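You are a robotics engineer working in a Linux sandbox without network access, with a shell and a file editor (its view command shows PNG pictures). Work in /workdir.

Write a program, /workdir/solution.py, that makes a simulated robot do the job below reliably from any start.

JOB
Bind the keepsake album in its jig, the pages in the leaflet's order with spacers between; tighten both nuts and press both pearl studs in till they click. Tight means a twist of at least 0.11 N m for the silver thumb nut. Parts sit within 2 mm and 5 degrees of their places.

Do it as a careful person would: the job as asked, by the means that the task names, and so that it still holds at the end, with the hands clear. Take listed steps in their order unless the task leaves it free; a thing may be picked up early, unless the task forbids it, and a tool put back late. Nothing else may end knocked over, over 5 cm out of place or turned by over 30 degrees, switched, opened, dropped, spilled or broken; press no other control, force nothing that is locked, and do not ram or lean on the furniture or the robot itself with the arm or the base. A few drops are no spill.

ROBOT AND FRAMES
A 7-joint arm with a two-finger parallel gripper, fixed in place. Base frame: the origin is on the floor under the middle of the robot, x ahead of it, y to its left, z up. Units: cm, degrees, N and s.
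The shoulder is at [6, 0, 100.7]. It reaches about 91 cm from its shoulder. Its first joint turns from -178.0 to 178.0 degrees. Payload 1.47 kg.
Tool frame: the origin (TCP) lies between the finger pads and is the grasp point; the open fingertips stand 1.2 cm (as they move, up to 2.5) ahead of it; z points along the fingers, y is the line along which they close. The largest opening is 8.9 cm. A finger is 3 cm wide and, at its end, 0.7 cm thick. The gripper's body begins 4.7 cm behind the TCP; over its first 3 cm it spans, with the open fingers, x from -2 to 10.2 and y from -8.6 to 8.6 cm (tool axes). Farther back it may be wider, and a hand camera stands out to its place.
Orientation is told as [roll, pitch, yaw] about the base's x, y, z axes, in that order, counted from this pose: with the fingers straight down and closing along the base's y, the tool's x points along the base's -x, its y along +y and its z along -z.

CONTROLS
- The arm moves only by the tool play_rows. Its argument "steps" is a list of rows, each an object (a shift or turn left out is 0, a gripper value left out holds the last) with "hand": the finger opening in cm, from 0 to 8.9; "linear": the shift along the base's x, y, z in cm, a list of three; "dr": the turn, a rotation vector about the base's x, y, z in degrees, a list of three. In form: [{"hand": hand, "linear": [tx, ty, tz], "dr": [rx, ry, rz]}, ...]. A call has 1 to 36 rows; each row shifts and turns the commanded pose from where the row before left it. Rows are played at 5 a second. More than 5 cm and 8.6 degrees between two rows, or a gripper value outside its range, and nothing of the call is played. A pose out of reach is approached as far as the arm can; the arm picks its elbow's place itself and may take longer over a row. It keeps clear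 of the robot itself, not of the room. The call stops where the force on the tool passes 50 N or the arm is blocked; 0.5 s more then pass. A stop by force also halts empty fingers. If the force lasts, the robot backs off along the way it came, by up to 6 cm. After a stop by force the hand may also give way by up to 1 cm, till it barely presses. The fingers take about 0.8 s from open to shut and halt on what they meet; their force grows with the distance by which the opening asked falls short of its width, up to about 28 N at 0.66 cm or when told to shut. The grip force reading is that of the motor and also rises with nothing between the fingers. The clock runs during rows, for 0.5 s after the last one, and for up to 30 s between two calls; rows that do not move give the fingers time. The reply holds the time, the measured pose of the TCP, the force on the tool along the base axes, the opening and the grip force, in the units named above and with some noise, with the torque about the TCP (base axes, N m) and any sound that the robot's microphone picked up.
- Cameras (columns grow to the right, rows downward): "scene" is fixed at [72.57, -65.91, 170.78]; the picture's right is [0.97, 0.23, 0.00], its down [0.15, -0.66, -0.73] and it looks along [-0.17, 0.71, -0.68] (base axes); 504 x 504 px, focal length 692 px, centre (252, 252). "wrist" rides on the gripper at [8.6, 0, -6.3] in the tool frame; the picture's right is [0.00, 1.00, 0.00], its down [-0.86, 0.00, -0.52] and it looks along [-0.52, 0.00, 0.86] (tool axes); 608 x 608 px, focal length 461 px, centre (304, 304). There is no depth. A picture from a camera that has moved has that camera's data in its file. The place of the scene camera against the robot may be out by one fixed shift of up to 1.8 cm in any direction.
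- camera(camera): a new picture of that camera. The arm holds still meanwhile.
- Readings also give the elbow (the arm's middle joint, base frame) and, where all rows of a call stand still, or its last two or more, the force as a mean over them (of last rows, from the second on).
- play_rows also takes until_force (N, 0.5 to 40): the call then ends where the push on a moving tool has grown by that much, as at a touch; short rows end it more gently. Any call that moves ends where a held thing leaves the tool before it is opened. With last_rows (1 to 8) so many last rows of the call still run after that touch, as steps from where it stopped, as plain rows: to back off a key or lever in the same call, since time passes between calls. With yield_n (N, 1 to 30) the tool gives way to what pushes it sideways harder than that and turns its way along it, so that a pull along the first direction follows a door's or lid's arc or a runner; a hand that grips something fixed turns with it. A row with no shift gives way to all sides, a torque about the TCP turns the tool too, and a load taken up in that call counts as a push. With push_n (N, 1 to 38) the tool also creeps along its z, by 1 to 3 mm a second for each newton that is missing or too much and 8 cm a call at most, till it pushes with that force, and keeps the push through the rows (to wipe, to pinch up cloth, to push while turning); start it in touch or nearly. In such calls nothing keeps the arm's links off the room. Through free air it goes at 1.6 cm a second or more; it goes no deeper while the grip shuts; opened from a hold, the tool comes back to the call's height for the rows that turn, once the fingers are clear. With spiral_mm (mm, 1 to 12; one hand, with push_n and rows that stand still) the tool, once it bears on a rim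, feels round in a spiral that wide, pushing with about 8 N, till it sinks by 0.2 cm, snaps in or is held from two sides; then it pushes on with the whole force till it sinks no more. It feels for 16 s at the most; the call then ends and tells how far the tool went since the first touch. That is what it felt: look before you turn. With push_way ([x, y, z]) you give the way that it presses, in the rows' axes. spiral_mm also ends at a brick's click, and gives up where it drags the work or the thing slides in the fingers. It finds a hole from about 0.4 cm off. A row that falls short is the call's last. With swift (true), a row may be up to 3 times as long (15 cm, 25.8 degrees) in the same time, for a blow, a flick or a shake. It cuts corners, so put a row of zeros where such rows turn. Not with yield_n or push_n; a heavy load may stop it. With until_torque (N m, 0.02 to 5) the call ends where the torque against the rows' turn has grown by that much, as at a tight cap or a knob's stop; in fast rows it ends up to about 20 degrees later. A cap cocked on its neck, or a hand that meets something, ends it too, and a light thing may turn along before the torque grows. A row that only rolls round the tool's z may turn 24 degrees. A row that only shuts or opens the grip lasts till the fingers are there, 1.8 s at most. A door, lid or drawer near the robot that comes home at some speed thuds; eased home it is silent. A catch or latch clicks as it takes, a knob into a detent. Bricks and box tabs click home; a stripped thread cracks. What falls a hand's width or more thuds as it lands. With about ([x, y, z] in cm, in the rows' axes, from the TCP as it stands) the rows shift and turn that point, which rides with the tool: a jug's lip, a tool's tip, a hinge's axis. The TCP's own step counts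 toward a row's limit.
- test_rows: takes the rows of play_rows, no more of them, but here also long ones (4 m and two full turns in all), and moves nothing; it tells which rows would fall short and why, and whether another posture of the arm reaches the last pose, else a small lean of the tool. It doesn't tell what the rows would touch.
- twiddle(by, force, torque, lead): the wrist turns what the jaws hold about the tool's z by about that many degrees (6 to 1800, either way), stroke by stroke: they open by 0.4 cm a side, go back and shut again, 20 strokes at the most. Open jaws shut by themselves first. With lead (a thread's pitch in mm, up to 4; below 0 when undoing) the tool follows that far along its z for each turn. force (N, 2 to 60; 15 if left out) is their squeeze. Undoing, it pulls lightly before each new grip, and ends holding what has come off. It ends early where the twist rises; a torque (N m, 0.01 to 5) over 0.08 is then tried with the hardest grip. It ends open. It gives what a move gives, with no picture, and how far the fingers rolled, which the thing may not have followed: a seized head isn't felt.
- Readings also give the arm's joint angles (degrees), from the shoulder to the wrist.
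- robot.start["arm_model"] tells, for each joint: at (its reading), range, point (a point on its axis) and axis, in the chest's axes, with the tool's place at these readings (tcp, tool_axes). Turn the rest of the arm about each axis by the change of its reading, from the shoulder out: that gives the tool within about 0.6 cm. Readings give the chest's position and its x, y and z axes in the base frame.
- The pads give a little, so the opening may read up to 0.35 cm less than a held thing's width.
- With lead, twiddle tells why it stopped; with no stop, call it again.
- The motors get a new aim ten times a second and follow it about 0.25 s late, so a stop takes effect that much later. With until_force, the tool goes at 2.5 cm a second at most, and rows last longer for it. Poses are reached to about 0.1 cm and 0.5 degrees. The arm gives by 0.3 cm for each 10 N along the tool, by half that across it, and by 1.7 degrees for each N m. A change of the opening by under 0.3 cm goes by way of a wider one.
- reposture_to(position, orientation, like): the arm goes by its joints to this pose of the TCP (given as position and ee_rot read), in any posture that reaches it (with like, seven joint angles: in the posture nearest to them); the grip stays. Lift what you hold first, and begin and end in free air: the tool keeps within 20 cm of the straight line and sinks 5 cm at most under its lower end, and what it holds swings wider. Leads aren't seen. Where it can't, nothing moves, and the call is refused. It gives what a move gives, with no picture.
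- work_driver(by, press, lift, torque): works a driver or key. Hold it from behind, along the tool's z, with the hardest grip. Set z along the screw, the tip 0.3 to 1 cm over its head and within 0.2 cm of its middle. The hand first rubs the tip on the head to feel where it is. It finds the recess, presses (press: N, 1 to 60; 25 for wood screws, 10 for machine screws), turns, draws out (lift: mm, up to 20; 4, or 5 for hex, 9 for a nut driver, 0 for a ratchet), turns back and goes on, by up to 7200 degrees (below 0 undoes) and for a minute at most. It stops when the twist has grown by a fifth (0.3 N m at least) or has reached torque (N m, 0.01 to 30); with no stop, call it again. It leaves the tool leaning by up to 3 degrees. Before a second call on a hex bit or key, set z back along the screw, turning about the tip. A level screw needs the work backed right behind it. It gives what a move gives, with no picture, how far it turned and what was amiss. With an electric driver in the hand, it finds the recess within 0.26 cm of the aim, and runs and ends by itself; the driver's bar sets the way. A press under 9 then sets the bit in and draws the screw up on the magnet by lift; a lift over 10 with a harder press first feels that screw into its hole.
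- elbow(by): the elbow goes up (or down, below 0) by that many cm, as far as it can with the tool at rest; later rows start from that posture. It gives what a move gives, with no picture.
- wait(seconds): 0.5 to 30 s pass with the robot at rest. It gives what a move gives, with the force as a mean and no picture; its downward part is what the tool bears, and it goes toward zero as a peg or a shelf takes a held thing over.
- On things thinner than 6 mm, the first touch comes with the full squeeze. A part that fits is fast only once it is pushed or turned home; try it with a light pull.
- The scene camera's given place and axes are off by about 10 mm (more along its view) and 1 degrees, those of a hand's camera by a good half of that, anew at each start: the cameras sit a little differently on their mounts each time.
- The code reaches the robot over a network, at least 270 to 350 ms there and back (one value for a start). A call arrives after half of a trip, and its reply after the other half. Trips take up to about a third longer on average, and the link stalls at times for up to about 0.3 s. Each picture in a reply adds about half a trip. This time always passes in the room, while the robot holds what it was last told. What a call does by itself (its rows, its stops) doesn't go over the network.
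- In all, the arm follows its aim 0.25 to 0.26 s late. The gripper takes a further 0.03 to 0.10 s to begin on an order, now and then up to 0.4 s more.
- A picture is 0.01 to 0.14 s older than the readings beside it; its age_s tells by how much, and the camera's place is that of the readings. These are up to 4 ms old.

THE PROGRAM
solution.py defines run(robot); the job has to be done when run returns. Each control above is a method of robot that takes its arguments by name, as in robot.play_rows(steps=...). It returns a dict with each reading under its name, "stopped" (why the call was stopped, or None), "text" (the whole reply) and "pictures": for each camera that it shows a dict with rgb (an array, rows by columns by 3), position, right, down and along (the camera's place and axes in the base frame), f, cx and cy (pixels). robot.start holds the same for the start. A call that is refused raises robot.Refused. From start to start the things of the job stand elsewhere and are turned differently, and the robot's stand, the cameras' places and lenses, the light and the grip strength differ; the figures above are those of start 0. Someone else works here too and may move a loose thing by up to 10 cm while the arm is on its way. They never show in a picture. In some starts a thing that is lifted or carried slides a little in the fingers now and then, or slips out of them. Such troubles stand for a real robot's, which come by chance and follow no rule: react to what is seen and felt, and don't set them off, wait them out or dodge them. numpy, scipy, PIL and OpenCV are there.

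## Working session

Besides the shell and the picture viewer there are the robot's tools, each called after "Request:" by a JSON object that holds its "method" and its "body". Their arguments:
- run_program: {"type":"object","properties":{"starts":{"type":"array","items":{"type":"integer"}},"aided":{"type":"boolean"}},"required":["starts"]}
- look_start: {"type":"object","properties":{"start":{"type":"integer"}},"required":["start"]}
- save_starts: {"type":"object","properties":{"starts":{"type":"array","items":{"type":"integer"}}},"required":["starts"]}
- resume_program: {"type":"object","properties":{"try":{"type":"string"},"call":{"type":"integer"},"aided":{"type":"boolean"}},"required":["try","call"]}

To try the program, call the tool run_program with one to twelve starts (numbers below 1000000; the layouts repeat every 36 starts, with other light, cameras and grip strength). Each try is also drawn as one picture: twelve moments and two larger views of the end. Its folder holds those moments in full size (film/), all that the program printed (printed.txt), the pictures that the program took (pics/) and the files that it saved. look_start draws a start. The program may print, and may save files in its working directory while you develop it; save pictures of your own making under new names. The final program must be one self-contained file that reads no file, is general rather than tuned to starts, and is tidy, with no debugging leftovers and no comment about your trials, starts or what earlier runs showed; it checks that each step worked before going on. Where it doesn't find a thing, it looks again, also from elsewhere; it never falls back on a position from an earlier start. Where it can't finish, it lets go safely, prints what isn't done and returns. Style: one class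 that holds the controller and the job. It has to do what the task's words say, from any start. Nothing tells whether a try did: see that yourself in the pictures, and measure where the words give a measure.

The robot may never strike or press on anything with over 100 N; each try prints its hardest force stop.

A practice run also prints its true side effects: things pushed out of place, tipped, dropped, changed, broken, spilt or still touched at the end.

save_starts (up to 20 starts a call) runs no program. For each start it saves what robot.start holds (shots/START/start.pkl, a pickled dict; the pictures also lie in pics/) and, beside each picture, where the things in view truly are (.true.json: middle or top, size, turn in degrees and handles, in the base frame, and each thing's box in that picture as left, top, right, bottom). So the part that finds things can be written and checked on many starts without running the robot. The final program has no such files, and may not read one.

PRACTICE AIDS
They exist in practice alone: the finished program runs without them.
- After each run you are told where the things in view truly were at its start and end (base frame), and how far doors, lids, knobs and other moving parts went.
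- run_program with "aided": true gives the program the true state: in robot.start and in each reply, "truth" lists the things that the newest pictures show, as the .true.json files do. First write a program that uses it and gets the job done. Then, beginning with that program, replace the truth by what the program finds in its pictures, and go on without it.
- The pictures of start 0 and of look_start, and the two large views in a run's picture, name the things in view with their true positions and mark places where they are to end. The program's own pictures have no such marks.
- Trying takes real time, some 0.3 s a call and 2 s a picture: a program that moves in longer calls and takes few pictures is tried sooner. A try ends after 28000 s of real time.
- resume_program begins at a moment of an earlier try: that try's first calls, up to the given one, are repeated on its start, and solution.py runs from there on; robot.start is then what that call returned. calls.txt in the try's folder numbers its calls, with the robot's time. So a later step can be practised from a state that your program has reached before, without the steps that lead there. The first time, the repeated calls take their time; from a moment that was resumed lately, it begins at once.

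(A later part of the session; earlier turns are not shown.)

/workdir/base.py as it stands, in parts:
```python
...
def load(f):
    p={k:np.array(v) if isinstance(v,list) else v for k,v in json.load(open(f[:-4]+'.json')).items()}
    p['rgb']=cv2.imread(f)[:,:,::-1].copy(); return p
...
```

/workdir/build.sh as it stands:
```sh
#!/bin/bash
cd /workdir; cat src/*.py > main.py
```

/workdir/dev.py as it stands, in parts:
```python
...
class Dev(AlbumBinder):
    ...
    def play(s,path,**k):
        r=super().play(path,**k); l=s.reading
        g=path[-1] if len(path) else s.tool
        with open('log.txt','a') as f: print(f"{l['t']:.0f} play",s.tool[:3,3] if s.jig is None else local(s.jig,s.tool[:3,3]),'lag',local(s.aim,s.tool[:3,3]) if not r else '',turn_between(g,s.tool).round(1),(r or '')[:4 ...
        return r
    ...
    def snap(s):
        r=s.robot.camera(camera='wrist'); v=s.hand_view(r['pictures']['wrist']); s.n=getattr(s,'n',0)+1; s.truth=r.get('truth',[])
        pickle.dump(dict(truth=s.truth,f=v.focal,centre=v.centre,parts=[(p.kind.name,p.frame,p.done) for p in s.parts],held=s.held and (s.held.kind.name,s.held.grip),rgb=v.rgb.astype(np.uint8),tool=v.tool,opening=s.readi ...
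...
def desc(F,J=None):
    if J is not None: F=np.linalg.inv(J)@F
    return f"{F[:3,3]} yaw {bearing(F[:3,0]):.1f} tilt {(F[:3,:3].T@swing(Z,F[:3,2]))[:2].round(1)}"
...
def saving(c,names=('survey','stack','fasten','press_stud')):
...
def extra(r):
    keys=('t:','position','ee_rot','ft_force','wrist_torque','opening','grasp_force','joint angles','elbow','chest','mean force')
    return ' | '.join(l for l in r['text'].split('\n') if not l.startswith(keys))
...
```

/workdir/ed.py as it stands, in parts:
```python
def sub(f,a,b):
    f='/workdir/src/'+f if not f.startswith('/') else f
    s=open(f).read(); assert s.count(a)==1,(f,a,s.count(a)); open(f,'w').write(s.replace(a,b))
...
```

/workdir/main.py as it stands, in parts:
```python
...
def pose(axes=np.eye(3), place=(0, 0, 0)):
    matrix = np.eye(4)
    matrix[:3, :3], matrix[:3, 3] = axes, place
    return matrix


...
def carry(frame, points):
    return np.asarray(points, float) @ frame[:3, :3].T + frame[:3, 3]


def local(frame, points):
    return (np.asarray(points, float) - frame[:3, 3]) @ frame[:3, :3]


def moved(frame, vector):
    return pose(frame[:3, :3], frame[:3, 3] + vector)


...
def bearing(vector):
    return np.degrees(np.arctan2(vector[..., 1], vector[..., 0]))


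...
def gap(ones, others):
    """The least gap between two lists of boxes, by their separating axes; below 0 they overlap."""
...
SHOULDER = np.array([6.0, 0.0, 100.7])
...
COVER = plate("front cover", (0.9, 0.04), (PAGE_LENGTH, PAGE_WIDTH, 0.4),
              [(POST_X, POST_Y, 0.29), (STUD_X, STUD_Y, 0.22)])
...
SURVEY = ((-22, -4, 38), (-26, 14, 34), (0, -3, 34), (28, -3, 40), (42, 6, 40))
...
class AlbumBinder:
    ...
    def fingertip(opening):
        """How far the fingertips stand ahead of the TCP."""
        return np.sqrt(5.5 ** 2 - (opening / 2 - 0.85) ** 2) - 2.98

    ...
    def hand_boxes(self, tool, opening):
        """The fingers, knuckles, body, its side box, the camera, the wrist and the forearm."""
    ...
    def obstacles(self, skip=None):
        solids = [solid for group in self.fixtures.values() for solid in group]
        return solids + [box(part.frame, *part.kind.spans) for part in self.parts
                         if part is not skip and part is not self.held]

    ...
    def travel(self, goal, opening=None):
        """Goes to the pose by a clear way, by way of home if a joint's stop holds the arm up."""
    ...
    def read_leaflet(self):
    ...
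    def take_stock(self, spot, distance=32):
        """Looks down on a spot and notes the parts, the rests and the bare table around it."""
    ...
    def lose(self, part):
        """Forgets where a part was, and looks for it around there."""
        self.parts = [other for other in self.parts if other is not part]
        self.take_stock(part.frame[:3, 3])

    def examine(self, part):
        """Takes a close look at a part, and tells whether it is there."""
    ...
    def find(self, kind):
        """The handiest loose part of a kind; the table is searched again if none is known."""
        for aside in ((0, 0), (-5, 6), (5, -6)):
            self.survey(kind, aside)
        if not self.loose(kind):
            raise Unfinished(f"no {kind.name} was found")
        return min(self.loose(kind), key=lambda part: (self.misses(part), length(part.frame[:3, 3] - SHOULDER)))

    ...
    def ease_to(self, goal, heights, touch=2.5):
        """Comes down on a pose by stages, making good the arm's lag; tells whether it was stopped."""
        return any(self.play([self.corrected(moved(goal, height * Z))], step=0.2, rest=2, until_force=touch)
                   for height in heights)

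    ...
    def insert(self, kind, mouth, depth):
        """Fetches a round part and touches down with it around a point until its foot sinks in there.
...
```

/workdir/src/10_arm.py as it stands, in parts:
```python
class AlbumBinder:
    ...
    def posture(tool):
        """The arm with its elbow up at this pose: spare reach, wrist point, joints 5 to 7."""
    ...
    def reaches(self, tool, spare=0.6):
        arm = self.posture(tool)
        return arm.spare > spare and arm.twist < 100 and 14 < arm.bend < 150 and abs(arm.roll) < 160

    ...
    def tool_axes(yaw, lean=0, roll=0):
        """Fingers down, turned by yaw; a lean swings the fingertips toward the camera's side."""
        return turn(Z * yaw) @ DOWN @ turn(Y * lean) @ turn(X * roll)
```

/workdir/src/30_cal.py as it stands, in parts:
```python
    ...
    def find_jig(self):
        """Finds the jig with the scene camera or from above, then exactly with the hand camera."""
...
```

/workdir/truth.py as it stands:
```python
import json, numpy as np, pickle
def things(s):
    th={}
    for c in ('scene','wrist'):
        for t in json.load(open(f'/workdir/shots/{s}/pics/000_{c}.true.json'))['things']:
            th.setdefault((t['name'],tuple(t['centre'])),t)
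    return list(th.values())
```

```bash
cd /workdir && cat src/60_job.py src/70_run.py; cat dev.py solution.py ed.py t11.py; cat tab2.py; cat t17.py
```

```text
    # ---------------------------------------------------------------- the stack

    def release_height(self, seat, grip, kind):
        """How far over its seat a plate must be let go for the fingers to stay clear, or None."""
        if abs(grip[1, 2]) > 0.12:
            return None
        obstacles = self.obstacles()
        for height in np.arange(0.05, min(0.9, self.table + POST_TOP - seat[2, 3] - 0.25), 0.05):
            tool = moved(seat @ np.linalg.inv(grip), height * Z)
            if not (self.reaches(tool) and self.reaches(moved(tool, 6 * Z), 0.3)):
                return None
            if gap(self.hand_boxes(tool, kind.width + 0.7) + self.finger_boxes(tool, kind.width), obstacles) > 0.1:
                return height
        return None

    def thread_plate(self, seat):
        """Lowers the held plate over the posts and lets it go just over its seat; tells whether it did."""
        part = self.held
        entry = moved(seat, (self.table + POST_TOP + part.kind.size[2] - seat[2, 3]) * Z)
        for aside in ((0, 0), (0, 0), (0.15, 0), (-0.15, 0), (0, 0.15), (0, -0.15)):
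            above = moved(entry @ np.linalg.inv(part.grip), 1.6 * Z)
            if not (self.travel(above) and self.holding() and self.measure_grip()):
                return False
            height = self.release_height(seat, part.grip, part.kind)
            if height is None:
                return False
            if not self.ease_to(entry @ shift(*aside) @ np.linalg.inv(part.grip), (1.0, 0.6, 0.25, -0.5), 8):
                tool = moved(seat @ np.linalg.inv(part.grip), height * Z)
                self.ease_to(tool, np.linspace(self.tool[2, 3] - tool[2, 3], 0, 3)[1:], 8)
                if self.holding():
                    self.let_go()
                return True
            self.play([moved(self.aim, 1.8 * Z)], step=0.6)
            if not self.holding():
                return False
        return False

    def on_posts(self, kind, seat):
        """The pose of a plate that has the posts through it, at its seat or hanging over it, or None."""
        stiffness = (2 if kind is SPACER else 0.1, 0.1, 0, 0, 0, 0)
        for pixel in ((0, -170), (90, -60)):
            view, fits = self.look_at(seat[:3, 3], 20, pixel=pixel), []
            for height in np.arange(0, self.table + POST_TOP + 0.4 - seat[2, 3], 0.8) if view else ():
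                guess = moved(seat, height * Z)
                if length(self.face_colour(view, kind, guess)[:2] - kind.colour) < 0.22:
                    frame, share = self.fit([view], kind, guess, (0.5, 0.3, 0.15), stiffness)
                    if share > 0.55 and self.threaded(kind, frame) and frame[2, 3] > seat[2, 3] - 0.35:
                        fits.append((share, frame))
                        if share > 0.85:
                            break
            if fits:
                return max(fits, key=lambda fit: fit[0])[1]
        return None

    def press_down(self, top):
        """Pushes whatever hangs on the posts down to that height, with a fingertip outside each post."""
        tool = pose(self.tool_axes(bearing(self.album[:3, 0]) - 90),
                    carry(self.album, (0, POST_Y + 0.7, top + self.fingertip(8.4))))
        above = moved(tool, (POST_TOP + 1 - top) * Z)
        if self.travel(above, 8.4):
            self.ease_to(tool, np.linspace(POST_TOP + 0.6 - top, 0.05, 4), 6)
            self.play([above], step=1.5)

    def stack(self, kind, top):
        """Puts the next plate on the posts, with its upper face at that height."""
        def seat():
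            return self.album @ shift(0, POST_Y if kind is SPACER else 0, top)

        for _ in range(5):
            part = self.fetch(kind, lambda grip: self.release_height(seat(), grip, kind) is not None)
            self.thread_plate(seat())
            if self.holding():
                self.put_down()
                continue
            for _ in range(3):
                frame = self.on_posts(kind, seat())
                if frame is None:
                    break
                if frame[2, 3] < self.table + top + 0.3 and angle(frame[:3, 2], Z) < 4:
                    if kind is not SPACER:
                        self.note_album(frame)
                    part.frame, part.done = seat(), True
                    return
                self.press_down(top)
        raise Unfinished(f"a {kind.name} would not go onto the posts")

    # ---------------------------------------------------------------- nuts and studs

    def upright_tool(self, kind, grip, seat):
        """The tool pose that holds a round part upright at its seat, with room to open, or None."""
        obstacles, up = self.obstacles(), grip[:3, 2]
        lean = bearing(np.array([-up[2], up[0]]))
        for side in (-90, 0, -180, -60, -120, -30, -150, 30, -210, 90) if abs(up[1]) < 0.3 else ():
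            axes = self.tool_axes(bearing(self.album[:3, 0]) + side, lean)
            tool = pose(axes, seat - axes @ grip[:3, 3])
            hand = self.hand_boxes(tool, kind.width + 0.85)
            if (self.reaches(tool) and self.reaches(moved(tool, 4 * Z)) and gap(hand[6:], obstacles) > 0.4
                    and gap(hand[:6] + self.finger_boxes(tool, kind.width), obstacles) > 0.03):
                return tool
        return None

    def view_album(self):
        """Two close views of the front cover on the stack, which also tell its pose."""
        cover = self.placed(COVER)[0]
        views = [self.look_at(cover.frame[:3, 3], 18, pixel=(aside, -60)) for aside in (-130, 130)]
        frame, share = self.fit(views, COVER, cover.frame, (0.5, 0.3, 0.15)) if all(views) else (None, 0)
        if share < 0.5:
            raise Unfinished("the front cover is not in its place")
        cover.frame = frame
        self.note_album(frame)
        return views, frame

    def lifts_album(self):
        """Raises the held part a little, and goes back down if the album comes along with it."""
        low, before = self.tool, self.snap()
        self.play([moved(low, 0.55 * Z)], step=0.3, rest=2)
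        after = self.snap()
        points = carry(self.placed(COVER)[0].frame, lattice(np.arange(-5.6, 5.7, 0.1), np.arange(-2.7, 2.8, 0.1), (0,)))
        points = points[self.shown(before, points) & self.shown(after, points)]
        with_hand, with_table = (abs(self.sample(view, after.rgb, points) - self.sample(before, before.rgb, points)).mean()
                                 for view in (before, after))
        if with_hand < with_table:
            self.ease_to(low, (0,), 3)
        return with_hand < with_table

    def insert(self, kind, mouth, depth):
        """Fetches a round part and touches down with it around a point until its foot sinks in there.

        The first touch is beside the point: it tells how far from the camera the part is held.
        Returns the part, still held, or None.
        """
        def seated(grip):
            return self.upright_tool(kind, grip, mouth - (kind.spans[2][0] + depth) * Z)

        part = self.fetch(kind, lambda grip: seated(grip) is not None)
        for probes in PROBES:
            tool = seated(part.grip)
            if tool is None or not (self.travel(moved(tool, 1.7 * Z)) and self.holding() and self.measure_grip()):
                break
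            tool = seated(part.grip)
            if tool is None or not self.travel(moved(tool, 1.7 * Z)):
                break
            for along, across in (BESIDE, *probes):
                aside = along * np.cross(tool[:3, 1], Z) + across * tool[:3, 1]
                self.ease_to(moved(tool, aside + depth * Z), (0.8, 0.55, 0.35, -depth - 0.4), 3)
                if not self.holding():
                    return None
                high = self.tool[2, 3] - tool[2, 3] - depth
                if (along, across) == BESIDE:
                    ray = tool[:3, :3] @ (part.grip - self.mount)[:3, 3]
                    error = ray * np.clip(high, -0.35, 0.35) / ray[2]
                    part.grip, tool = moved(part.grip, -error @ tool[:3, :3]), moved(tool, error)
                elif high < -depth / 2:
                    return part
                if self.lifts_album():
                    return part
        if self.holding():
            self.put_down()
        return None

    def tighten(self, nut):
        """Takes the nut anew along its axis and turns it until it resists; tells whether it did."""
        tool = pose(self.tool_axes(bearing(self.album[:3, 0]) - 90),
                    nut.frame[:3, 3] + (self.fingertip(NUT.width) - 0.25) * Z)
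        if not self.travel(moved(tool, 3 * Z), NUT.width + 1.2) or self.ease_to(tool, (1.6, 1.0, 0)):
            return False
        for _ in range(4):
            reason = self.note(self.robot.twiddle(by=1800, force=15, torque=NUT_TORQUE, lead=NUT_LEAD))["stopped"]
            if reason:
                break
        nut.frame = moved(nut.frame, (self.tool[2, 3] - tool[2, 3]) * Z)
        self.play([moved(self.aim, 1.0 * Z), moved(self.aim, 4 * Z)], hand=NUT.width + 1.2, step=1.5, rest=2)
        return "torque asked" in (reason or "")

    def fasten(self, x):
        """Screws a nut down on the post at this x."""
        for _ in range(5):
            views, cover = self.view_album()
            guess = pose(place=carry(cover, (x, POST_Y, POST_PROUD)))
            tip, share = self.fit(views, POST, guess, (0.2, 0.12, 0.08), (9, 9, 9, 3, 3, 3))
            part = self.insert(NUT, (tip if share > 0.6 else guess)[:3, 3], 0.4)
            if part:
                self.let_go(3)
                if self.tighten(part):
                    part.frame, part.done = cover @ shift(x, POST_Y, 0.65), True
                    return
        raise Unfinished("a nut would not go onto its post")

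    # ---------------------------------------------------------------- the job

    def build_stack(self):
        self.find_jig()
        pages, top = self.read_leaflet(), BACK_COVER_TOP
        self.survey()
        for page in pages + [COVER]:
            for kind in (SPACER, page):
                top += kind.size[2] + 0.007
                self.stack(kind, top)
import sys, pickle, copy; sys.path.insert(0,'/workdir')
from main import *
np.set_printoptions(precision=2,suppress=True,linewidth=220)
class Dev(AlbumBinder):
    verbose=True
    def play(s,path,**k):
        r=super().play(path,**k); l=s.reading
        g=path[-1] if len(path) else s.tool
        with open('log.txt','a') as f: print(f"{l['t']:.0f} play",s.tool[:3,3] if s.jig is None else local(s.jig,s.tool[:3,3]),'lag',local(s.aim,s.tool[:3,3]) if not r else '',turn_between(g,s.tool).round(1),(r or '')[:40],'F',l['ft_force'],'o',l['opening'],np.round(l['joint angles']).astype(int),file=f)
        return r
    def note(s,r,aim=None):
        known=('stopped','text','t','position','ee_rot','ft_force','mean force','wrist_torque','opening','grasp_force','joint angles','elbow','chest position','chest axes','truth','pictures','fingers rolled','strokes',"joints allow a turn about the tool's z of")
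        odd={k:v for k,v in r.items() if k not in known}; t=r.get('text','')
        if odd or any(w in t for w in('sound','click','thud','crack')): print(r.get('t'),'HEARD',odd,[l for l in t.split('\n') if any(w in l for w in('sound','click','thud','crack'))])
        return super().note(r,aim)
    def snap(s):
        r=s.robot.camera(camera='wrist'); v=s.hand_view(r['pictures']['wrist']); s.n=getattr(s,'n',0)+1; s.truth=r.get('truth',[])
        pickle.dump(dict(truth=s.truth,f=v.focal,centre=v.centre,parts=[(p.kind.name,p.frame,p.done) for p in s.parts],held=s.held and (s.held.kind.name,s.held.grip),rgb=v.rgb.astype(np.uint8),tool=v.tool,opening=s.reading['opening'],mount=s.mount,jig=s.jig,tint=s.tint,fixtures=s.fixtures),open(f'v{s.n:03d}.pkl','wb')); return v
def loadview(f):
    d=pickle.load(open(f,'rb')); b=AlbumBinder(Record(start=dict(ee_rot=[0,0,0],position=[0,0,0],opening=d['opening'],stopped=None,pictures=dict(wrist=dict(right=X,down=Y,along=Z,position=Z)))))
    b.tool=d['tool']; b.mount=d['mount']; b.jig=d['jig']; b.tint=d['tint']; b.fixtures=d.get('fixtures',{})
    if b.jig is not None: b.table=b.jig[2,3]
    b.truth=d.get('truth',[]); b.parts=[Record(kind=KINDS[n],frame=F,done=dn,doubt=0,grip=None) for n,F,dn in d.get('parts',[])]; b.d=d
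    cx,cy=d.get('centre',np.array([303.5,303.5]))+0.5
    return b,b.hand_view(dict(rgb=d['rgb'],f=d.get('f',460.7),cx=cx,cy=cy))
def sv(n,im): cv2.imwrite(f'/workdir/v/{n}.png',np.clip(im,0,255).astype(np.uint8)[:,:,::-1])
def quickstart(c):
    c.verbose=False; c.find_jig(); print('cal',c.jig[:3,3],bearing(c.jig[:3,0]),(np.linalg.inv(CAMERA_MOUNT)@c.mount)[:3,3])

def desc(F,J=None):
    if J is not None: F=np.linalg.inv(J)@F
    return f"{F[:3,3]} yaw {bearing(F[:3,0]):.1f} tilt {(F[:3,:3].T@swing(Z,F[:3,2]))[:2].round(1)}"
KINDS={k.name:k for k in list(globals().values())+PAGES if isinstance(k,Record) and hasattr(k,'name')}
def saving(c,names=('survey','stack','fasten','press_stud')):
    def wrap(name):
        base=getattr(c,name)
        def f(*a,**k):
            r=base(*a,**k)
            if name!='survey' or not a:
                c.note(c.robot.wait(seconds=0.5),c.aim); c.k=getattr(c,'k',0)+1; save(c,f's{c.k}')
            return r
        setattr(c,name,f)
    for n in names:
        if hasattr(c,n): wrap(n)
    _twiddle(c)
def _twiddle(c):
    base=c.robot.twiddle
    def f(**k):
        r=base(**k); print(f"{r['t']:.0f} twiddle",local(c.jig,r['position']),extra(r)[-130:]); return r
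    c.robot.twiddle=f
def save(c,name):
    """keep the controller's state, to go on with resume_program"""
    d={k:v for k,v in vars(c).items() if k not in('robot','reading') and not callable(v)}
    pickle.dump(d,open(name+'.state','wb')); print('SAVED',name,'t',c.reading['t'])
def restore(robot,path):
    r=robot.wait(seconds=0.5); c=Dev(Record(start=r)); c.robot=robot; d=pickle.load(open('/workdir/runs/'+path+'.state','rb')); vars(c).update(d)
    for p in c.parts: p.kind=KINDS[p.kind.name]
    c.note(r,d['aim']); return c
def extra(r):
    keys=('t:','position','ee_rot','ft_force','wrist_torque','opening','grasp_force','joint angles','elbow','chest','mean force')
    return ' | '.join(l for l in r['text'].split('\n') if not l.startswith(keys))
def tr(r,name):
    return [(t['centre'],t['yaw'],t['tilt']) for t in r.get('truth',[]) if name in t['name']]

def _wrap(name,show):
    base=getattr(AlbumBinder,name)
    def f(s,*a,**k):
        r=base(s,*a,**k)
        try: m=show(s,r,*a,**k)
        except Exception as e: m='ERR '+repr(e)
        if m is not None:
            m=f"{s.reading['t']:.0f} v{getattr(s,'n',0)} {name}: {m}"; print(m)
            with open('log.txt','a') as f: print(m,file=f)
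        return r
    setattr(Dev,name,f)
def gd(g): return f"{g[:3,3]} pitch {bearing(np.array([-g[2,2],g[0,2]])):.1f} roll {np.degrees(np.arcsin(g[1,2])):.1f}"
def lean_of(T): return f"lean {angle(T[:3,2],-Z):.0f} yaw {bearing(T[:3,1])-90:.0f}"
_wrap('examine',lambda s,r,p:f"{r} {p.kind.name} {desc(p.frame,s.jig)}")
_wrap('lose',lambda s,r,p:f"{p.kind.name} was {local(s.jig,p.frame[:3,3])} now {[local(s.jig,q.frame[:3,3]).round(1).tolist() for q in s.loose(p.kind)]}")
_wrap('grip_at',lambda s,r,p,k:f"{r} {p.kind.name} {desc(p.frame,s.jig)} {lean_of(k.tool)} d{k.depth:.2f} o{s.reading['opening']} {gd(p.grip) if p.grip is not None else ''}")
_wrap('measure_grip',lambda s,r:f"{r} {gd(s.held.grip)} {s.dbg}")
_wrap('pick',lambda s,r,p,f:None if r else f"{r} {p.kind.name} {desc(p.frame,s.jig)}")
_wrap('put_down',lambda s,r:f"{local(s.jig,s.tool[:3,3])} {lean_of(s.tool)}")
_wrap('on_posts',lambda s,r,k,seat:f"{k.name} {r is not None and desc(r,seat)} {s.dbg[0]}")
_wrap('press_down',lambda s,r,t:f"{t}")
_wrap('follow',lambda s,r,p,o=None:None if r else f"FAILED path {p and len(p)} {s.reading['stopped']} {np.round(s.reading['joint angles'])}")
_wrap('ease_to',lambda s,r,g,h,t=2.5:f"stopped at {local(s.jig,s.tool[:3,3])-local(s.jig,g[:3,3])} F {s.reading['ft_force']} {s.reading['stopped'][:40]}" if r else None)
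_wrap('tighten',lambda s,r,n:f"{r} {local(s.jig,s.tool[:3,3])} {extra(s.reading)[-150:]}")
_wrap('insert',lambda s,r,k,m,d:f"{bool(r)} {k.name} mouth {local(s.jig,m)} foot {r and local(s.jig,carry(s.tool@r.grip,(0,0,k.spans[2][0])))}")
_wrap('view_album',lambda s,r:f"{desc(r[1],s.jig)}")
_wrap('lifts_album',lambda s,r:r or None)
_wrap('calibrate',lambda s,r,b:f"{r} {desc(s.jig)} mount {local(CAMERA_MOUNT,s.mount[:3,3])} {turn_between(CAMERA_MOUNT,s.mount)}")
_wrap('read_leaflet',lambda s,r:[k.name[:-5] for k in r])
_wrap('survey',lambda s,r,*a:None if a else ' '.join(f"{p.kind.name.split()[0 if p.kind.flat else 1]}{local(s.jig,p.frame[:3,3]).round(1)}" for p in s.parts)+' '+str(list(s.fixtures)))
import sys; sys.path.insert(0,'/workdir')
from dev import *
def run(robot):
    c=Dev(robot); c.verbose=False; saving(c,())
    c.build_stack()
    c.fasten(-POST_X); c.fasten(POST_X); J=c.jig
    for x in (-STUD_X,STUD_X):
        views,C=c.view_album()
        part=c.insert(STUD,carry(C,(x,STUD_Y,0)),0.3)
        c.let_go(3)
        tool=pose(c.tool_axes(bearing(c.album[:3,0])-90),carry(C,(x,STUD_Y-0.3,1.1+c.fingertip(0))))
        c.travel(moved(tool,1.5*Z),0); c.ease_to(tool,(0.8,0.4,-0.6),3); print('touch',c.tool[2,3]-tool[2,3])
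        for f in (6,12,20,28,36):
            c.play([],rest=6,push_n=f); r=c.reading; print(f,local(tool,c.tool[:3,3]),r['ft_force'])
        c.play([moved(c.tool,3*Z)],step=1); part.done=True
    c.view_album(); print([(t['name'][:9],t['centre'],t['tilt']) for t in c.truth if 'stud' in t['name'] or 'cover' in t['name']])
def sub(f,a,b):
    f='/workdir/src/'+f if not f.startswith('/') else f
    s=open(f).read(); assert s.count(a)==1,(f,a,s.count(a)); open(f,'w').write(s.replace(a,b))
def cut(f,a,b,new):
    """replace from a up to (not including) b"""
    f='/workdir/src/'+f
    s=open(f).read(); assert s.count(a)==1,(f,a,s.count(a)); i=s.index(a); j=s.index(b,i+1) if b else len(s); open(f,'w').write(s[:i]+new+s[j:])
from t4 import *
import sys
def full(run,ns,c=3,size=450):
    ims=[]
    for n in ns:
        d=pickle.load(open(f'runs/{run}/v{n:03d}.pkl','rb')); im=cv2.resize(d['rgb'],(size,size),interpolation=cv2.INTER_AREA); cv2.putText(im,str(n),(4,16),0,0.6,(255,0,0),2); ims.append(im)
    mont(ims,c)
if __name__=='__main__':
    full(sys.argv[1],[int(a) for a in sys.argv[2].split(',')],int(sys.argv[3]) if len(sys.argv)>3 else 3,int(sys.argv[4]) if len(sys.argv)>4 else 450)
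from dev import *
from truth import things
import pickle
JJ={}
for s in range(36):
    st=pickle.load(open(f'shots/{s}/start.pkl','rb')); b=AlbumBinder(Record(start=st))
    J=b.spot_jig(b.view_of(st['pictures']['scene'])); J[2,3]=74; JJ[s]=J
    th=things(s); o=f"{s:2d} J({J[0,3]:.0f},{J[1,3]:.0f},{bearing(J[:3,0]):.0f}) "
    for n,c in (('front cover','C'),('silver thumb nut','N'),('pearl stud','S')):
        for t in th:
            if t['name']==n:
                p=local(J,t['centre']); r=length((np.array(t['centre'])-SHOULDER)[:2])
                o+=f"{c}({p[0]:.0f},{p[1]:.0f},{p[2]:.1f}"+(f" t{t['tilt']}" if t['tilt'] else '')+(f" y{t['yaw']-bearing(J[:3,0]):.0f}" if c=='C' else '')+f" r{r:.0f}) "
    print(o)
pickle.dump(JJ,open('JJ.pkl','wb'))
from dev import *
from truth import things
JJ=pickle.load(open('JJ.pkl','rb')); b=AlbumBinder(Record(start=dict(ee_rot=[0,0,0],position=[0,0,0],opening=8,stopped=None)))
for s in (0,1,2,3,18,25,28,30,35,26,19,20,23,15,10,6,4,11,24,13,17):
    t=[t for t in things(s) if t['name']=='front cover'][0]; c=np.array(t['centre']); rad=bearing(c-SHOULDER); off=(t['yaw']-rad+90)%180-90
    o=f"{s:2d} r{length((c-SHOULDER)[:2]):.1f} off {off:4.0f} tilt {t['tilt']:2} "
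    for skew in (0,10,20,30,40,45):
        best=(-99,0)
        for lean in (0,10,20,30,38,46,54,60):
            for sg in (1,-1):
                d=rad+off-sg*skew; e=turn(Z*(rad+off))@X
                if abs(d-rad)>100: continue
                A=b.tool_axes(d,lean); 
                if (A[:,2]@turn(Z*d)@X)<0: A=b.tool_axes(d+180,lean)
                for sh in (0,1,2,3.5):
                    if sh>5.5-2.6*np.tan(np.radians(skew))-0.8: continue
                    low=c-e*sh+0*Z; T=pose(A,low-A@(-1.48,0,b.fingertip(7))); arm=b.posture(T)
                    if arm.twist<100 and arm.bend>14: best=max(best,(arm.spare,lean))
        o+=f"| {skew}: {best[0]:5.1f} L{best[1]:2d} "
    print(o)
```

View /workdir/start0/pics/000_scene.png

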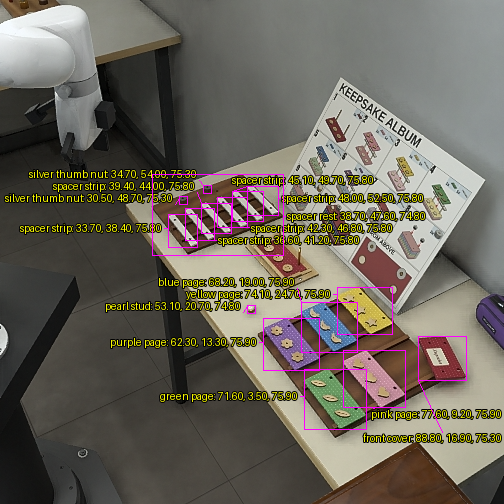

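```bash
cd /workdir && python3 tab2.py; python3 t17.py; ls runs; cat shots/0/pics/*scene*.true.json 2>/dev/null | python3 -c "
import json,sys
d=json.load(sys.stdin)
for t in (d if isinstance(d,list) else d.get('things',d)): print(t)" | cut -c1-220 | head -40
```

```text
 0 J(55,34,-48) C(35,13,1.3 t11 y-23 r85) N(-28,-9,1.3 r55) N(-29,-2,1.3 r61) S(8,-11,0.8 r51) 
 1 J(56,30,-48) C(38,8,1.6 t32 y124 r81) N(-3,-11,0.5 r47) N(11,-8,0.5 r54) S(6,-12,0.8 r48) 
 2 J(54,20,-40) C(42,6,0.6 t10 y148 r84) N(-31,8,0.5 r55) N(-28,16,0.5 r62) S(-0,10,0.8 r61) S(-30,-10,0.8 r37) 
 3 J(51,35,-48) C(36,13,0.2 y174 r81) N(-1,-15,0.5 r42) N(-27,-8,0.5 r54) S(-0,6,0.8 r63) S(-20,10,0.8 r69) 
 4 J(50,36,-48) C(34,14,1.2 t24 y119 r80) N(-4,-9,0.5 r48) N(-30,-9,0.5 r55) S(-7,11,0.8 r68) S(-22,-16,0.8 r45) 
 5 J(52,25,-48) C(31,8,1.8 y-18 r73) N(-29,18,0.5 r71) N(-1,-14,0.5 r39) S(7,-8,0.8 r47) 
 6 J(56,39,-48) C(39,9,1.1 t19 y28 r84) N(-21,16,0.5 r81) N(-2,-12,0.5 r51) S(2,-17,0.8 r46) S(-4,-18,0.8 r45) 
 7 J(45,30,-48) C(46,9,1.1 t9 y180 r77) N(3,-10,0.5 r39) N(-21,17,0.5 r68) S(-3,-8,0.8 r41) S(-3,-5,0.8 r44) 
 8 J(44,33,-48) C(44,12,1.1 t10 y-113 r77) N(9,-12,0.5 r40) N(-24,3,1.3 r58) S(-21,-18,0.8 r38) 
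 9 J(51,31,-48) C(31,11,1.4 t20 y184 r76) N(2,-12,0.5 r43) N(4,-7,0.5 r48) S(-27,-18,0.8 r41) S(-4,-14,0.8 r40) 
10 J(56,24,-48) C(37,15,1.2 t12 y-86 r86) N(-28,-13,0.5 r42) S(-29,-6,0.8 r49) S(-1,10,0.8 r65) 
11 J(51,25,-40) C(44,4,1.2 t9 y205 r81) N(6,-12,0.5 r44) N(-5,-14,0.5 r36) S(-30,-3,0.8 r47) S(-28,-15,0.8 r34) 
12 J(49,20,-48) C(37,12,1.4 t12 y54 r76) N(5,-12,0.5 r38) N(-32,-3,0.5 r46) S(-20,-18,0.8 r28) S(-25,-17,0.8 r30) 
13 J(48,36,-48) C(40,14,0.6 t4 y-70 r81) N(16,-11,0.5 r48) N(6,-14,0.5 r42) S(-18,-18,0.8 r41) S(-25,-17,0.8 r46) 
14 J(52,25,-48) C(31,10,1.2 t10 y121 r75) N(-30,5,0.8 t31 r58) N(-3,-6,0.5 r46) S(-22,10,0.8 r62) S(5,-7,0.8 r47) 
15 J(56,18,-40) C(37,3,1.3 t15 y-135 r80) N(0,-12,0.5 r43) N(8,-14,0.5 r47) S(-6,3,0.8 r53) S(-32,-9,0.8 r38) 
16 J(53,34,-48) C(33,10,1.6 t6 y2 r78) N(-23,17,0.5 r77) N(-28,-3,0.9 t90 r59) S(-2,-8,0.8 r50) S(-22,12,0.8 r72) 
17 J(57,15,-48) C(31,11,0.7 t5 y-122 r80) N(4,-14,0.5 r44) N(-5,4,0.5 r55) S(-2,-11,0.8 r43) S(-8,-9,0.8 r41) 
18 J(51,35,-48) C(39,11,1.8 t15 y156 r80) N(-25,-14,0.5 r48) N(-26,-4,0.5 r57) S(4,-5,0.8 r52) S(-27,-8,0.8 r54) 
19 J(52,24,-48) C(45,10,1.2 t11 y4 r84) N(-27,2,0.5 r54) N(6,-11,0.5 r44) S(-1,-9,0.8 r43) S(-19,13,0.8 r64) 
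20 J(56,28,-48) C(37,7,1.0 y-88 r80) N(12,-9,0.5 r54) N(-27,-18,0.5 r41) S(-24,-18,0.8 r40) S(8,-10,0.8 r51) 
21 J(54,36,-48) C(35,5,1.8 y-2 r77) N(-29,-15,0.5 r51) N(-25,-18,0.5 r47) S(4,-6,0.8 r55) S(5,-12,0.8 r50) 
22 J(51,32,-48) C(37,4,1.6 t15 y183 r73) N(5,-14,0.5 r42) N(-30,-11,0.5 r50) S(9,7,0.8 r64) S(-3,-6,0.8 r49) 
23 J(59,30,-40) C(32,8,1.1 t9 y218 r84) N(-32,8,0.5 r65) N(-32,-1,0.5 r57) S(-8,-9,0.8 r50) S(-2,-10,0.8 r51) 
24 J(57,32,-48) C(28,13,1.1 t10 y-78 r82) N(-5,-9,0.5 r51) N(-9,-12,0.5 r47) S(-11,-4,0.8 r55) S(-8,8,0.8 r68) 
25 J(55,23,-48) C(36,11,1.3 t26 y-53 r81) N(4,-16,0.5 r40) N(-27,-20,0.5 r33) S(-4,-15,0.8 r39) S(7,-10,0.8 r47) 
26 J(53,12,-48) C(33,14,0.2 y-10 r80) N(1,10,0.5 r58) N(-26,-2,1.3 r42) S(-24,23,0.8 r66) S(-25,13,0.8 r57) 
27 J(50,26,-48) C(32,11,1.4 t13 y-87 r75) N(0,-8,0.5 r44) N(4,-13,0.5 r40) S(-7,-9,0.8 r41) S(-36,-2,0.8 r54) 
28 J(58,17,-48) C(33,13,0.2 y-24 r83) N(-12,-9,0.5 r42) S(-30,16,0.8 r67) S(-12,-14,0.8 r38) 
29 J(45,25,-48) C(38,10,1.8 t8 y24 r71) N(1,-7,0.5 r39) N(-21,13,0.5 r60) S(-11,6,0.8 r51) S(-10,-2,0.8 r43) 
30 J(57,20,-48) C(39,11,1.0 t18 y144 r85) N(-34,4,0.5 r57) N(-29,-2,1.3 r50) S(-34,-9,0.8 r44) S(2,7,0.8 r62) 
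31 J(64,29,-48) C(1,-10,0.2 y37 r55) N(-7,-17,0.5 r46) N(-24,-21,0.5 r42) S(-31,-15,0.8 r49) 
32 J(49,20,-48) C(1,-11,0.2 y-118 r38) N(-9,-10,0.5 r36) S(-10,6,0.8 r51) 
33 J(51,33,-40) C(32,5,0.9 t7 y-102 r74) N(-4,-8,0.5 r47) N(-29,2,0.5 r58) S(-2,8,0.8 r63) S(1,-11,0.8 r45) 
34 J(48,28,-48) C(35,10,1.8 y3 r74) N(-2,7,0.5 r58) S(-25,14,0.8 r66) 
35 J(58,26,-48) C(34,7,1.5 t6 y-32 r81) N(3,-17,0.5 r44) N(-23,9,0.5 r66) S(-22,15,0.8 r72) S(-23,18,0.8 r75) 
 0 r84.5 off  -83 tilt 11 | 0: -11.3 L20 | 10:  -8.8 L46 | 20:  -5.5 L60 | 30:  -2.4 L60 | 40:   0.0 L60 | 45:   0.7 L60 
 1 r81.1 off   71 tilt 32 | 0:  -4.8 L46 | 10:  -1.6 L60 | 20:   1.2 L60 | 30:   3.1 L60 | 40:   4.3 L60 | 45:   4.5 L60 
 2 r83.7 off  -70 tilt 10 | 0:  -7.1 L46 | 10:  -3.9 L60 | 20:  -0.8 L60 | 30:   1.1 L60 | 40:   2.2 L60 | 45:   2.3 L60 
 3 r80.9 off  -66 tilt  0 | 0:  -3.0 L54 | 10:   0.1 L60 | 20:   2.5 L60 | 30:   3.8 L60 | 40:   3.9 L54 | 45:   3.6 L38 
18 r80.3 off  -82 tilt 15 | 0:  -7.1 L20 | 10:  -4.5 L46 | 20:  -1.3 L60 | 30:   1.4 L60 | 40:   3.4 L60 | 45:   4.1 L60 
25 r81.3 off   76 tilt 26 | 0:  -6.6 L38 | 10:  -3.7 L54 | 20:  -0.4 L60 | 30:   1.9 L60 | 40:   3.5 L60 | 45:   4.0 L60 
28 r83.3 off  -73 tilt  0 | 0:  -7.6 L38 | 10:  -4.5 L54 | 20:  -1.3 L60 | 30:   0.9 L60 | 40:   2.2 L60 | 45:   2.4 L60 
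30 r85.3 off  -83 tilt 18 | 0: -12.2 L20 | 10:  -9.8 L46 | 20:  -6.6 L60 | 30:  -3.4 L60 | 40:  -0.8 L60 | 45:  -0.0 L60 
35 r80.9 off  -84 tilt  6 | 0:  -8.0 L20 | 10:  -5.8 L46 | 20:  -2.6 L60 | 30:   0.4 L60 | 40:   2.5 L60 | 45:   3.3 L60 
26 r80.3 off  -56 tilt  0 | 0:   1.3 L60 | 10:   3.6 L60 | 20:   5.2 L60 | 30:   4.6 L54 | 40:   4.8 L38 | 45:   3.6 L30 
19 r83.9 off  -42 tilt 11 | 0:   2.2 L60 | 10:   3.5 L60 | 20:   3.7 L60 | 30:   2.6 L38 | 40:   3.1 L38 | 45:   3.1 L38 
20 r80.3 off   40 tilt  0 | 0:   5.4 L60 | 10:   6.0 L54 | 20:   5.8 L38 | 30:   4.2 L30 | 40:   4.4 L30 | 45:   4.4 L30 
23 r83.6 off  -13 tilt  9 | 0:   4.5 L38 | 10:   3.7 L46 | 20:   4.4 L60 | 30:   2.9 L38 | 40:   3.5 L60 | 45:   3.3 L60 
15 r80.5 off    7 tilt 15 | 0:   6.1 L30 | 10:   6.5 L38 | 20:   6.5 L54 | 30:   5.4 L60 | 40:   5.8 L60 | 45:   5.4 L60 
10 r85.9 off   41 tilt 12 | 0:   0.8 L60 | 10:   2.0 L60 | 20:   2.0 L60 | 30:   1.6 L46 | 40:   1.1 L38 | 45:   1.1 L38 
 6 r84.1 off  -31 tilt 19 | 0:   3.8 L60 | 10:   3.2 L46 | 20:   3.8 L38 | 30:   3.1 L38 | 40:   2.9 L38 | 45:   2.6 L38 
 4 r80.4 off   57 tilt 24 | 0:   1.1 L60 | 10:   3.5 L60 | 20:   5.2 L60 | 30:   4.8 L54 | 40:   4.9 L38 | 45:   4.9 L38 
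11 r81.2 off  -15 tilt  9 | 0:   6.0 L38 | 10:   5.7 L54 | 20:   6.1 L60 | 30:   5.1 L38 | 40:   4.6 L54 | 45:   4.8 L54 
24 r82.0 off   40 tilt 10 | 0:   4.1 L60 | 10:   5.2 L60 | 20:   4.5 L38 | 30:   4.4 L38 | 40:   3.5 L38 | 45:   3.4 L38 
13 r80.6 off   51 tilt  4 | 0:   2.6 L60 | 10:   4.6 L60 | 20:   5.8 L60 | 30:   4.4 L38 | 40:   4.3 L38 | 45:   3.7 L30 
17 r80.3 off   11 tilt  5 | 0:   6.0 L30 | 10:   6.3 L38 | 20:   6.5 L54 | 30:   5.4 L38 | 40:   5.4 L54 | 45:   5.7 L60 
003_start0
004_start0
005_start5
006_start2
007_start34
007_start8
008_start0
010_start14
010_start16
010_start8
011_start16
012_start34
013_start34
014_start34
015_start34
016_start34
017_start34
018_start34
019_start100
019_start103
019_start104
019_start72
019_start73
019_start77
019_start80
019_start82
019_start86
019_start87
019_start88
019_start98
020_start72
021_start72
022_start34
023_start34
024_start34
025_start34
026_start34
027_start34
028_start34
029_start34
030_start14
030_start8
{'name': 'spacer strip', 'centre': [33.7, 38.4, 75.8], 'size': [11.0, 1.4, 0.4], 'yaw': -45.0, 'tilt': 0, 'foot_top_z': [75.6, 76.0], 'box': [168, 214, 197, 247]}
{'name': 'pink page', 'centre': [77.6, 9.2, 75.9], 'size': [11.0, 5.2, 0.6], 'yaw': -46.0, 'tilt': 0, 'foot_top_z': [75.6, 76.2], 'box': [343, 350, 405, 407]}
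{'name': 'spacer strip', 'centre': [36.6, 41.2, 75.8], 'size': [11.0, 1.4, 0.4], 'yaw': -45.0, 'tilt': 0, 'foot_top_z': [75.6, 76.0], 'box': [185, 208, 214, 240]}
{'name': 'yellow page', 'centre': [74.1, 24.7, 75.9], 'size': [11.0, 5.2, 0.6], 'yaw': -46.0, 'tilt': 0, 'foot_top_z': [75.6, 76.2], 'box': [337, 287, 392, 334]}
{'name': 'spacer strip', 'centre': [39.4, 44.0, 75.8], 'size': [11.0, 1.4, 0.4], 'yaw': -45.0, 'tilt': 0, 'foot_top_z': [75.6, 76.0], 'box': [201, 203, 231, 233]}
{'name': 'green page', 'centre': [71.6, 3.5, 75.9], 'size': [11.0, 5.2, 0.6], 'yaw': -46.0, 'tilt': 0, 'foot_top_z': [75.6, 76.2], 'box': [304, 369, 366, 429]}
{'name': 'spacer strip', 'centre': [42.3, 46.8, 75.8], 'size': [11.0, 1.4, 0.4], 'yaw': -45.0, 'tilt': 0, 'foot_top_z': [75.6, 76.0], 'box': [217, 197, 247, 227]}
{'name': 'blue page', 'centre': [68.2, 19.0, 75.9], 'size': [11.0, 5.2, 0.6], 'yaw': -46.0, 'tilt': 0, 'foot_top_z': [75.6, 76.2], 'box': [301, 302, 357, 352]}
{'name': 'spacer strip', 'centre': [45.1, 49.7, 75.8], 'size': [11.0, 1.4, 0.4], 'yaw': -45.0, 'tilt': 0, 'foot_top_z': [75.6, 76.0], 'box': [232, 191, 263, 221]}
{'name': 'purple page', 'centre': [62.3, 13.3, 75.9], 'size': [11.0, 5.2, 0.6], 'yaw': -46.0, 'tilt': 0, 'foot_top_z': [75.6, 76.2], 'box': [263, 318, 319, 370]}
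{'name': 'spacer strip', 'centre': [48.0, 52.5, 75.8], 'size': [11.0, 1.4, 0.4], 'yaw': -45.0, 'tilt': 0, 'foot_top_z': [75.6, 76.0], 'box': [247, 186, 278, 215]}
{'name': 'front cover', 'centre': [88.8, 16.9, 75.3], 'size': [11.0, 5.2, 0.4], 'yaw': -71.0, 'tilt': 11, 'foot_top_z': [74.0, 76.6], 'box': [418, 336, 466, 380]}
{'name': 'silver thumb nut', 'centre': [30.5, 48.7, 75.3], 'size': [1.8, 1.7, 1.1], 'yaw': 90.0, 'tilt': 0, 'foot_top_z': [74.8, 75.9], 'box': [179, 196, 187, 204]}
{'name': 'pearl stud', 'centre': [53.1, 20.7, 74.8], 'size': [1.5, 1.5, 1.5], 'yaw': -13.0, 'tilt': 0, 'foot_top_z': [74.0, 75.5], 'box': [247, 305, 255, 313]}
{'name': 'silver thumb nut', 'centre': [34.7, 54.0, 75.3], 'size': [1.8, 1.7, 1.1], 'yaw': 35.0, 'tilt': 0, 'foot_top_z': [74.8, 75.9], 'box': [203, 185, 211, 193]}
{'name': 'spacer rest', 'centre': [38.7, 47.6, 74.8], 'size': [17.8, 23.6, 1.6], 'yaw': -45.0, 'tilt': 0, 'foot_top_z': [74.0, 75.6], 'box': [152, 174, 283, 255]}
```

```bash
cd /workdir && python3 - <<'E'
from ed import *
sub('/workdir/dev.py',"odd={k:v for k,v in r.items() if k not in known}","odd={k:v for k,v in r.items() if k not in known and not k.startswith(('stopped','out of reach'))}")
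E
cat > solution.py <<'E'
import sys; sys.path.insert(0,'/workdir')
from dev import *
def run(robot):
    c=Dev(robot); c.verbose=False; saving(c,())
    c.find_jig(); c.read_leaflet(); J=c.jig
    for x,y,d in SURVEY[3:]: c.take_stock(carry(J,(x,y,0)),d)
    print({k:desc(v[0],J) for k,v in c.fixtures.items() if 'rest' in k})
    for it in range(2):
        part=c.find(COVER); c.examine(part)
        spot=part.frame[:3,3]; rad=bearing(spot-SHOULDER)
        obs=c.obstacles(part); tool=None
        for lean in (30,38,46,52,58):
            A=c.tool_axes(rad+180,lean); T=pose(A,spot-A@(-1.48,0,c.fingertip(0)))
            print(lean,c.posture(T).spare,gap(c.hand_boxes(T,0),obs))
            if tool is None and c.reaches(T,1) and gap(c.hand_boxes(T,0)[6:],obs)>0.3: tool=T
        if tool is None: tool=T
        print('go',c.travel(moved(tool,2*Z-1.5*tool[:3,2]),0))
        c.play([moved(tool,1.2*Z)]); c.snap()
        print('touch',c.ease_to(tool,(0.6,0,-0.6),2.5),c.tool[2,3]-tool[2,3])
        for k in range(3):
            c.play([moved(c.aim,-1.5*J[:3,1])],step=0.3,rest=0,push_n=5,push_way=[0,0,-1]); print(local(J,c.tool[:3,3]),np.array(c.reading['ft_force'])@J[:3,:3],extra(c.reading)[:150])
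        c.snap(); c.play([moved(c.tool,3*Z)],step=1)
        c.lose(part)
    c.examine(c.find(COVER))
E
./build.sh
```

```text
(no output)
```

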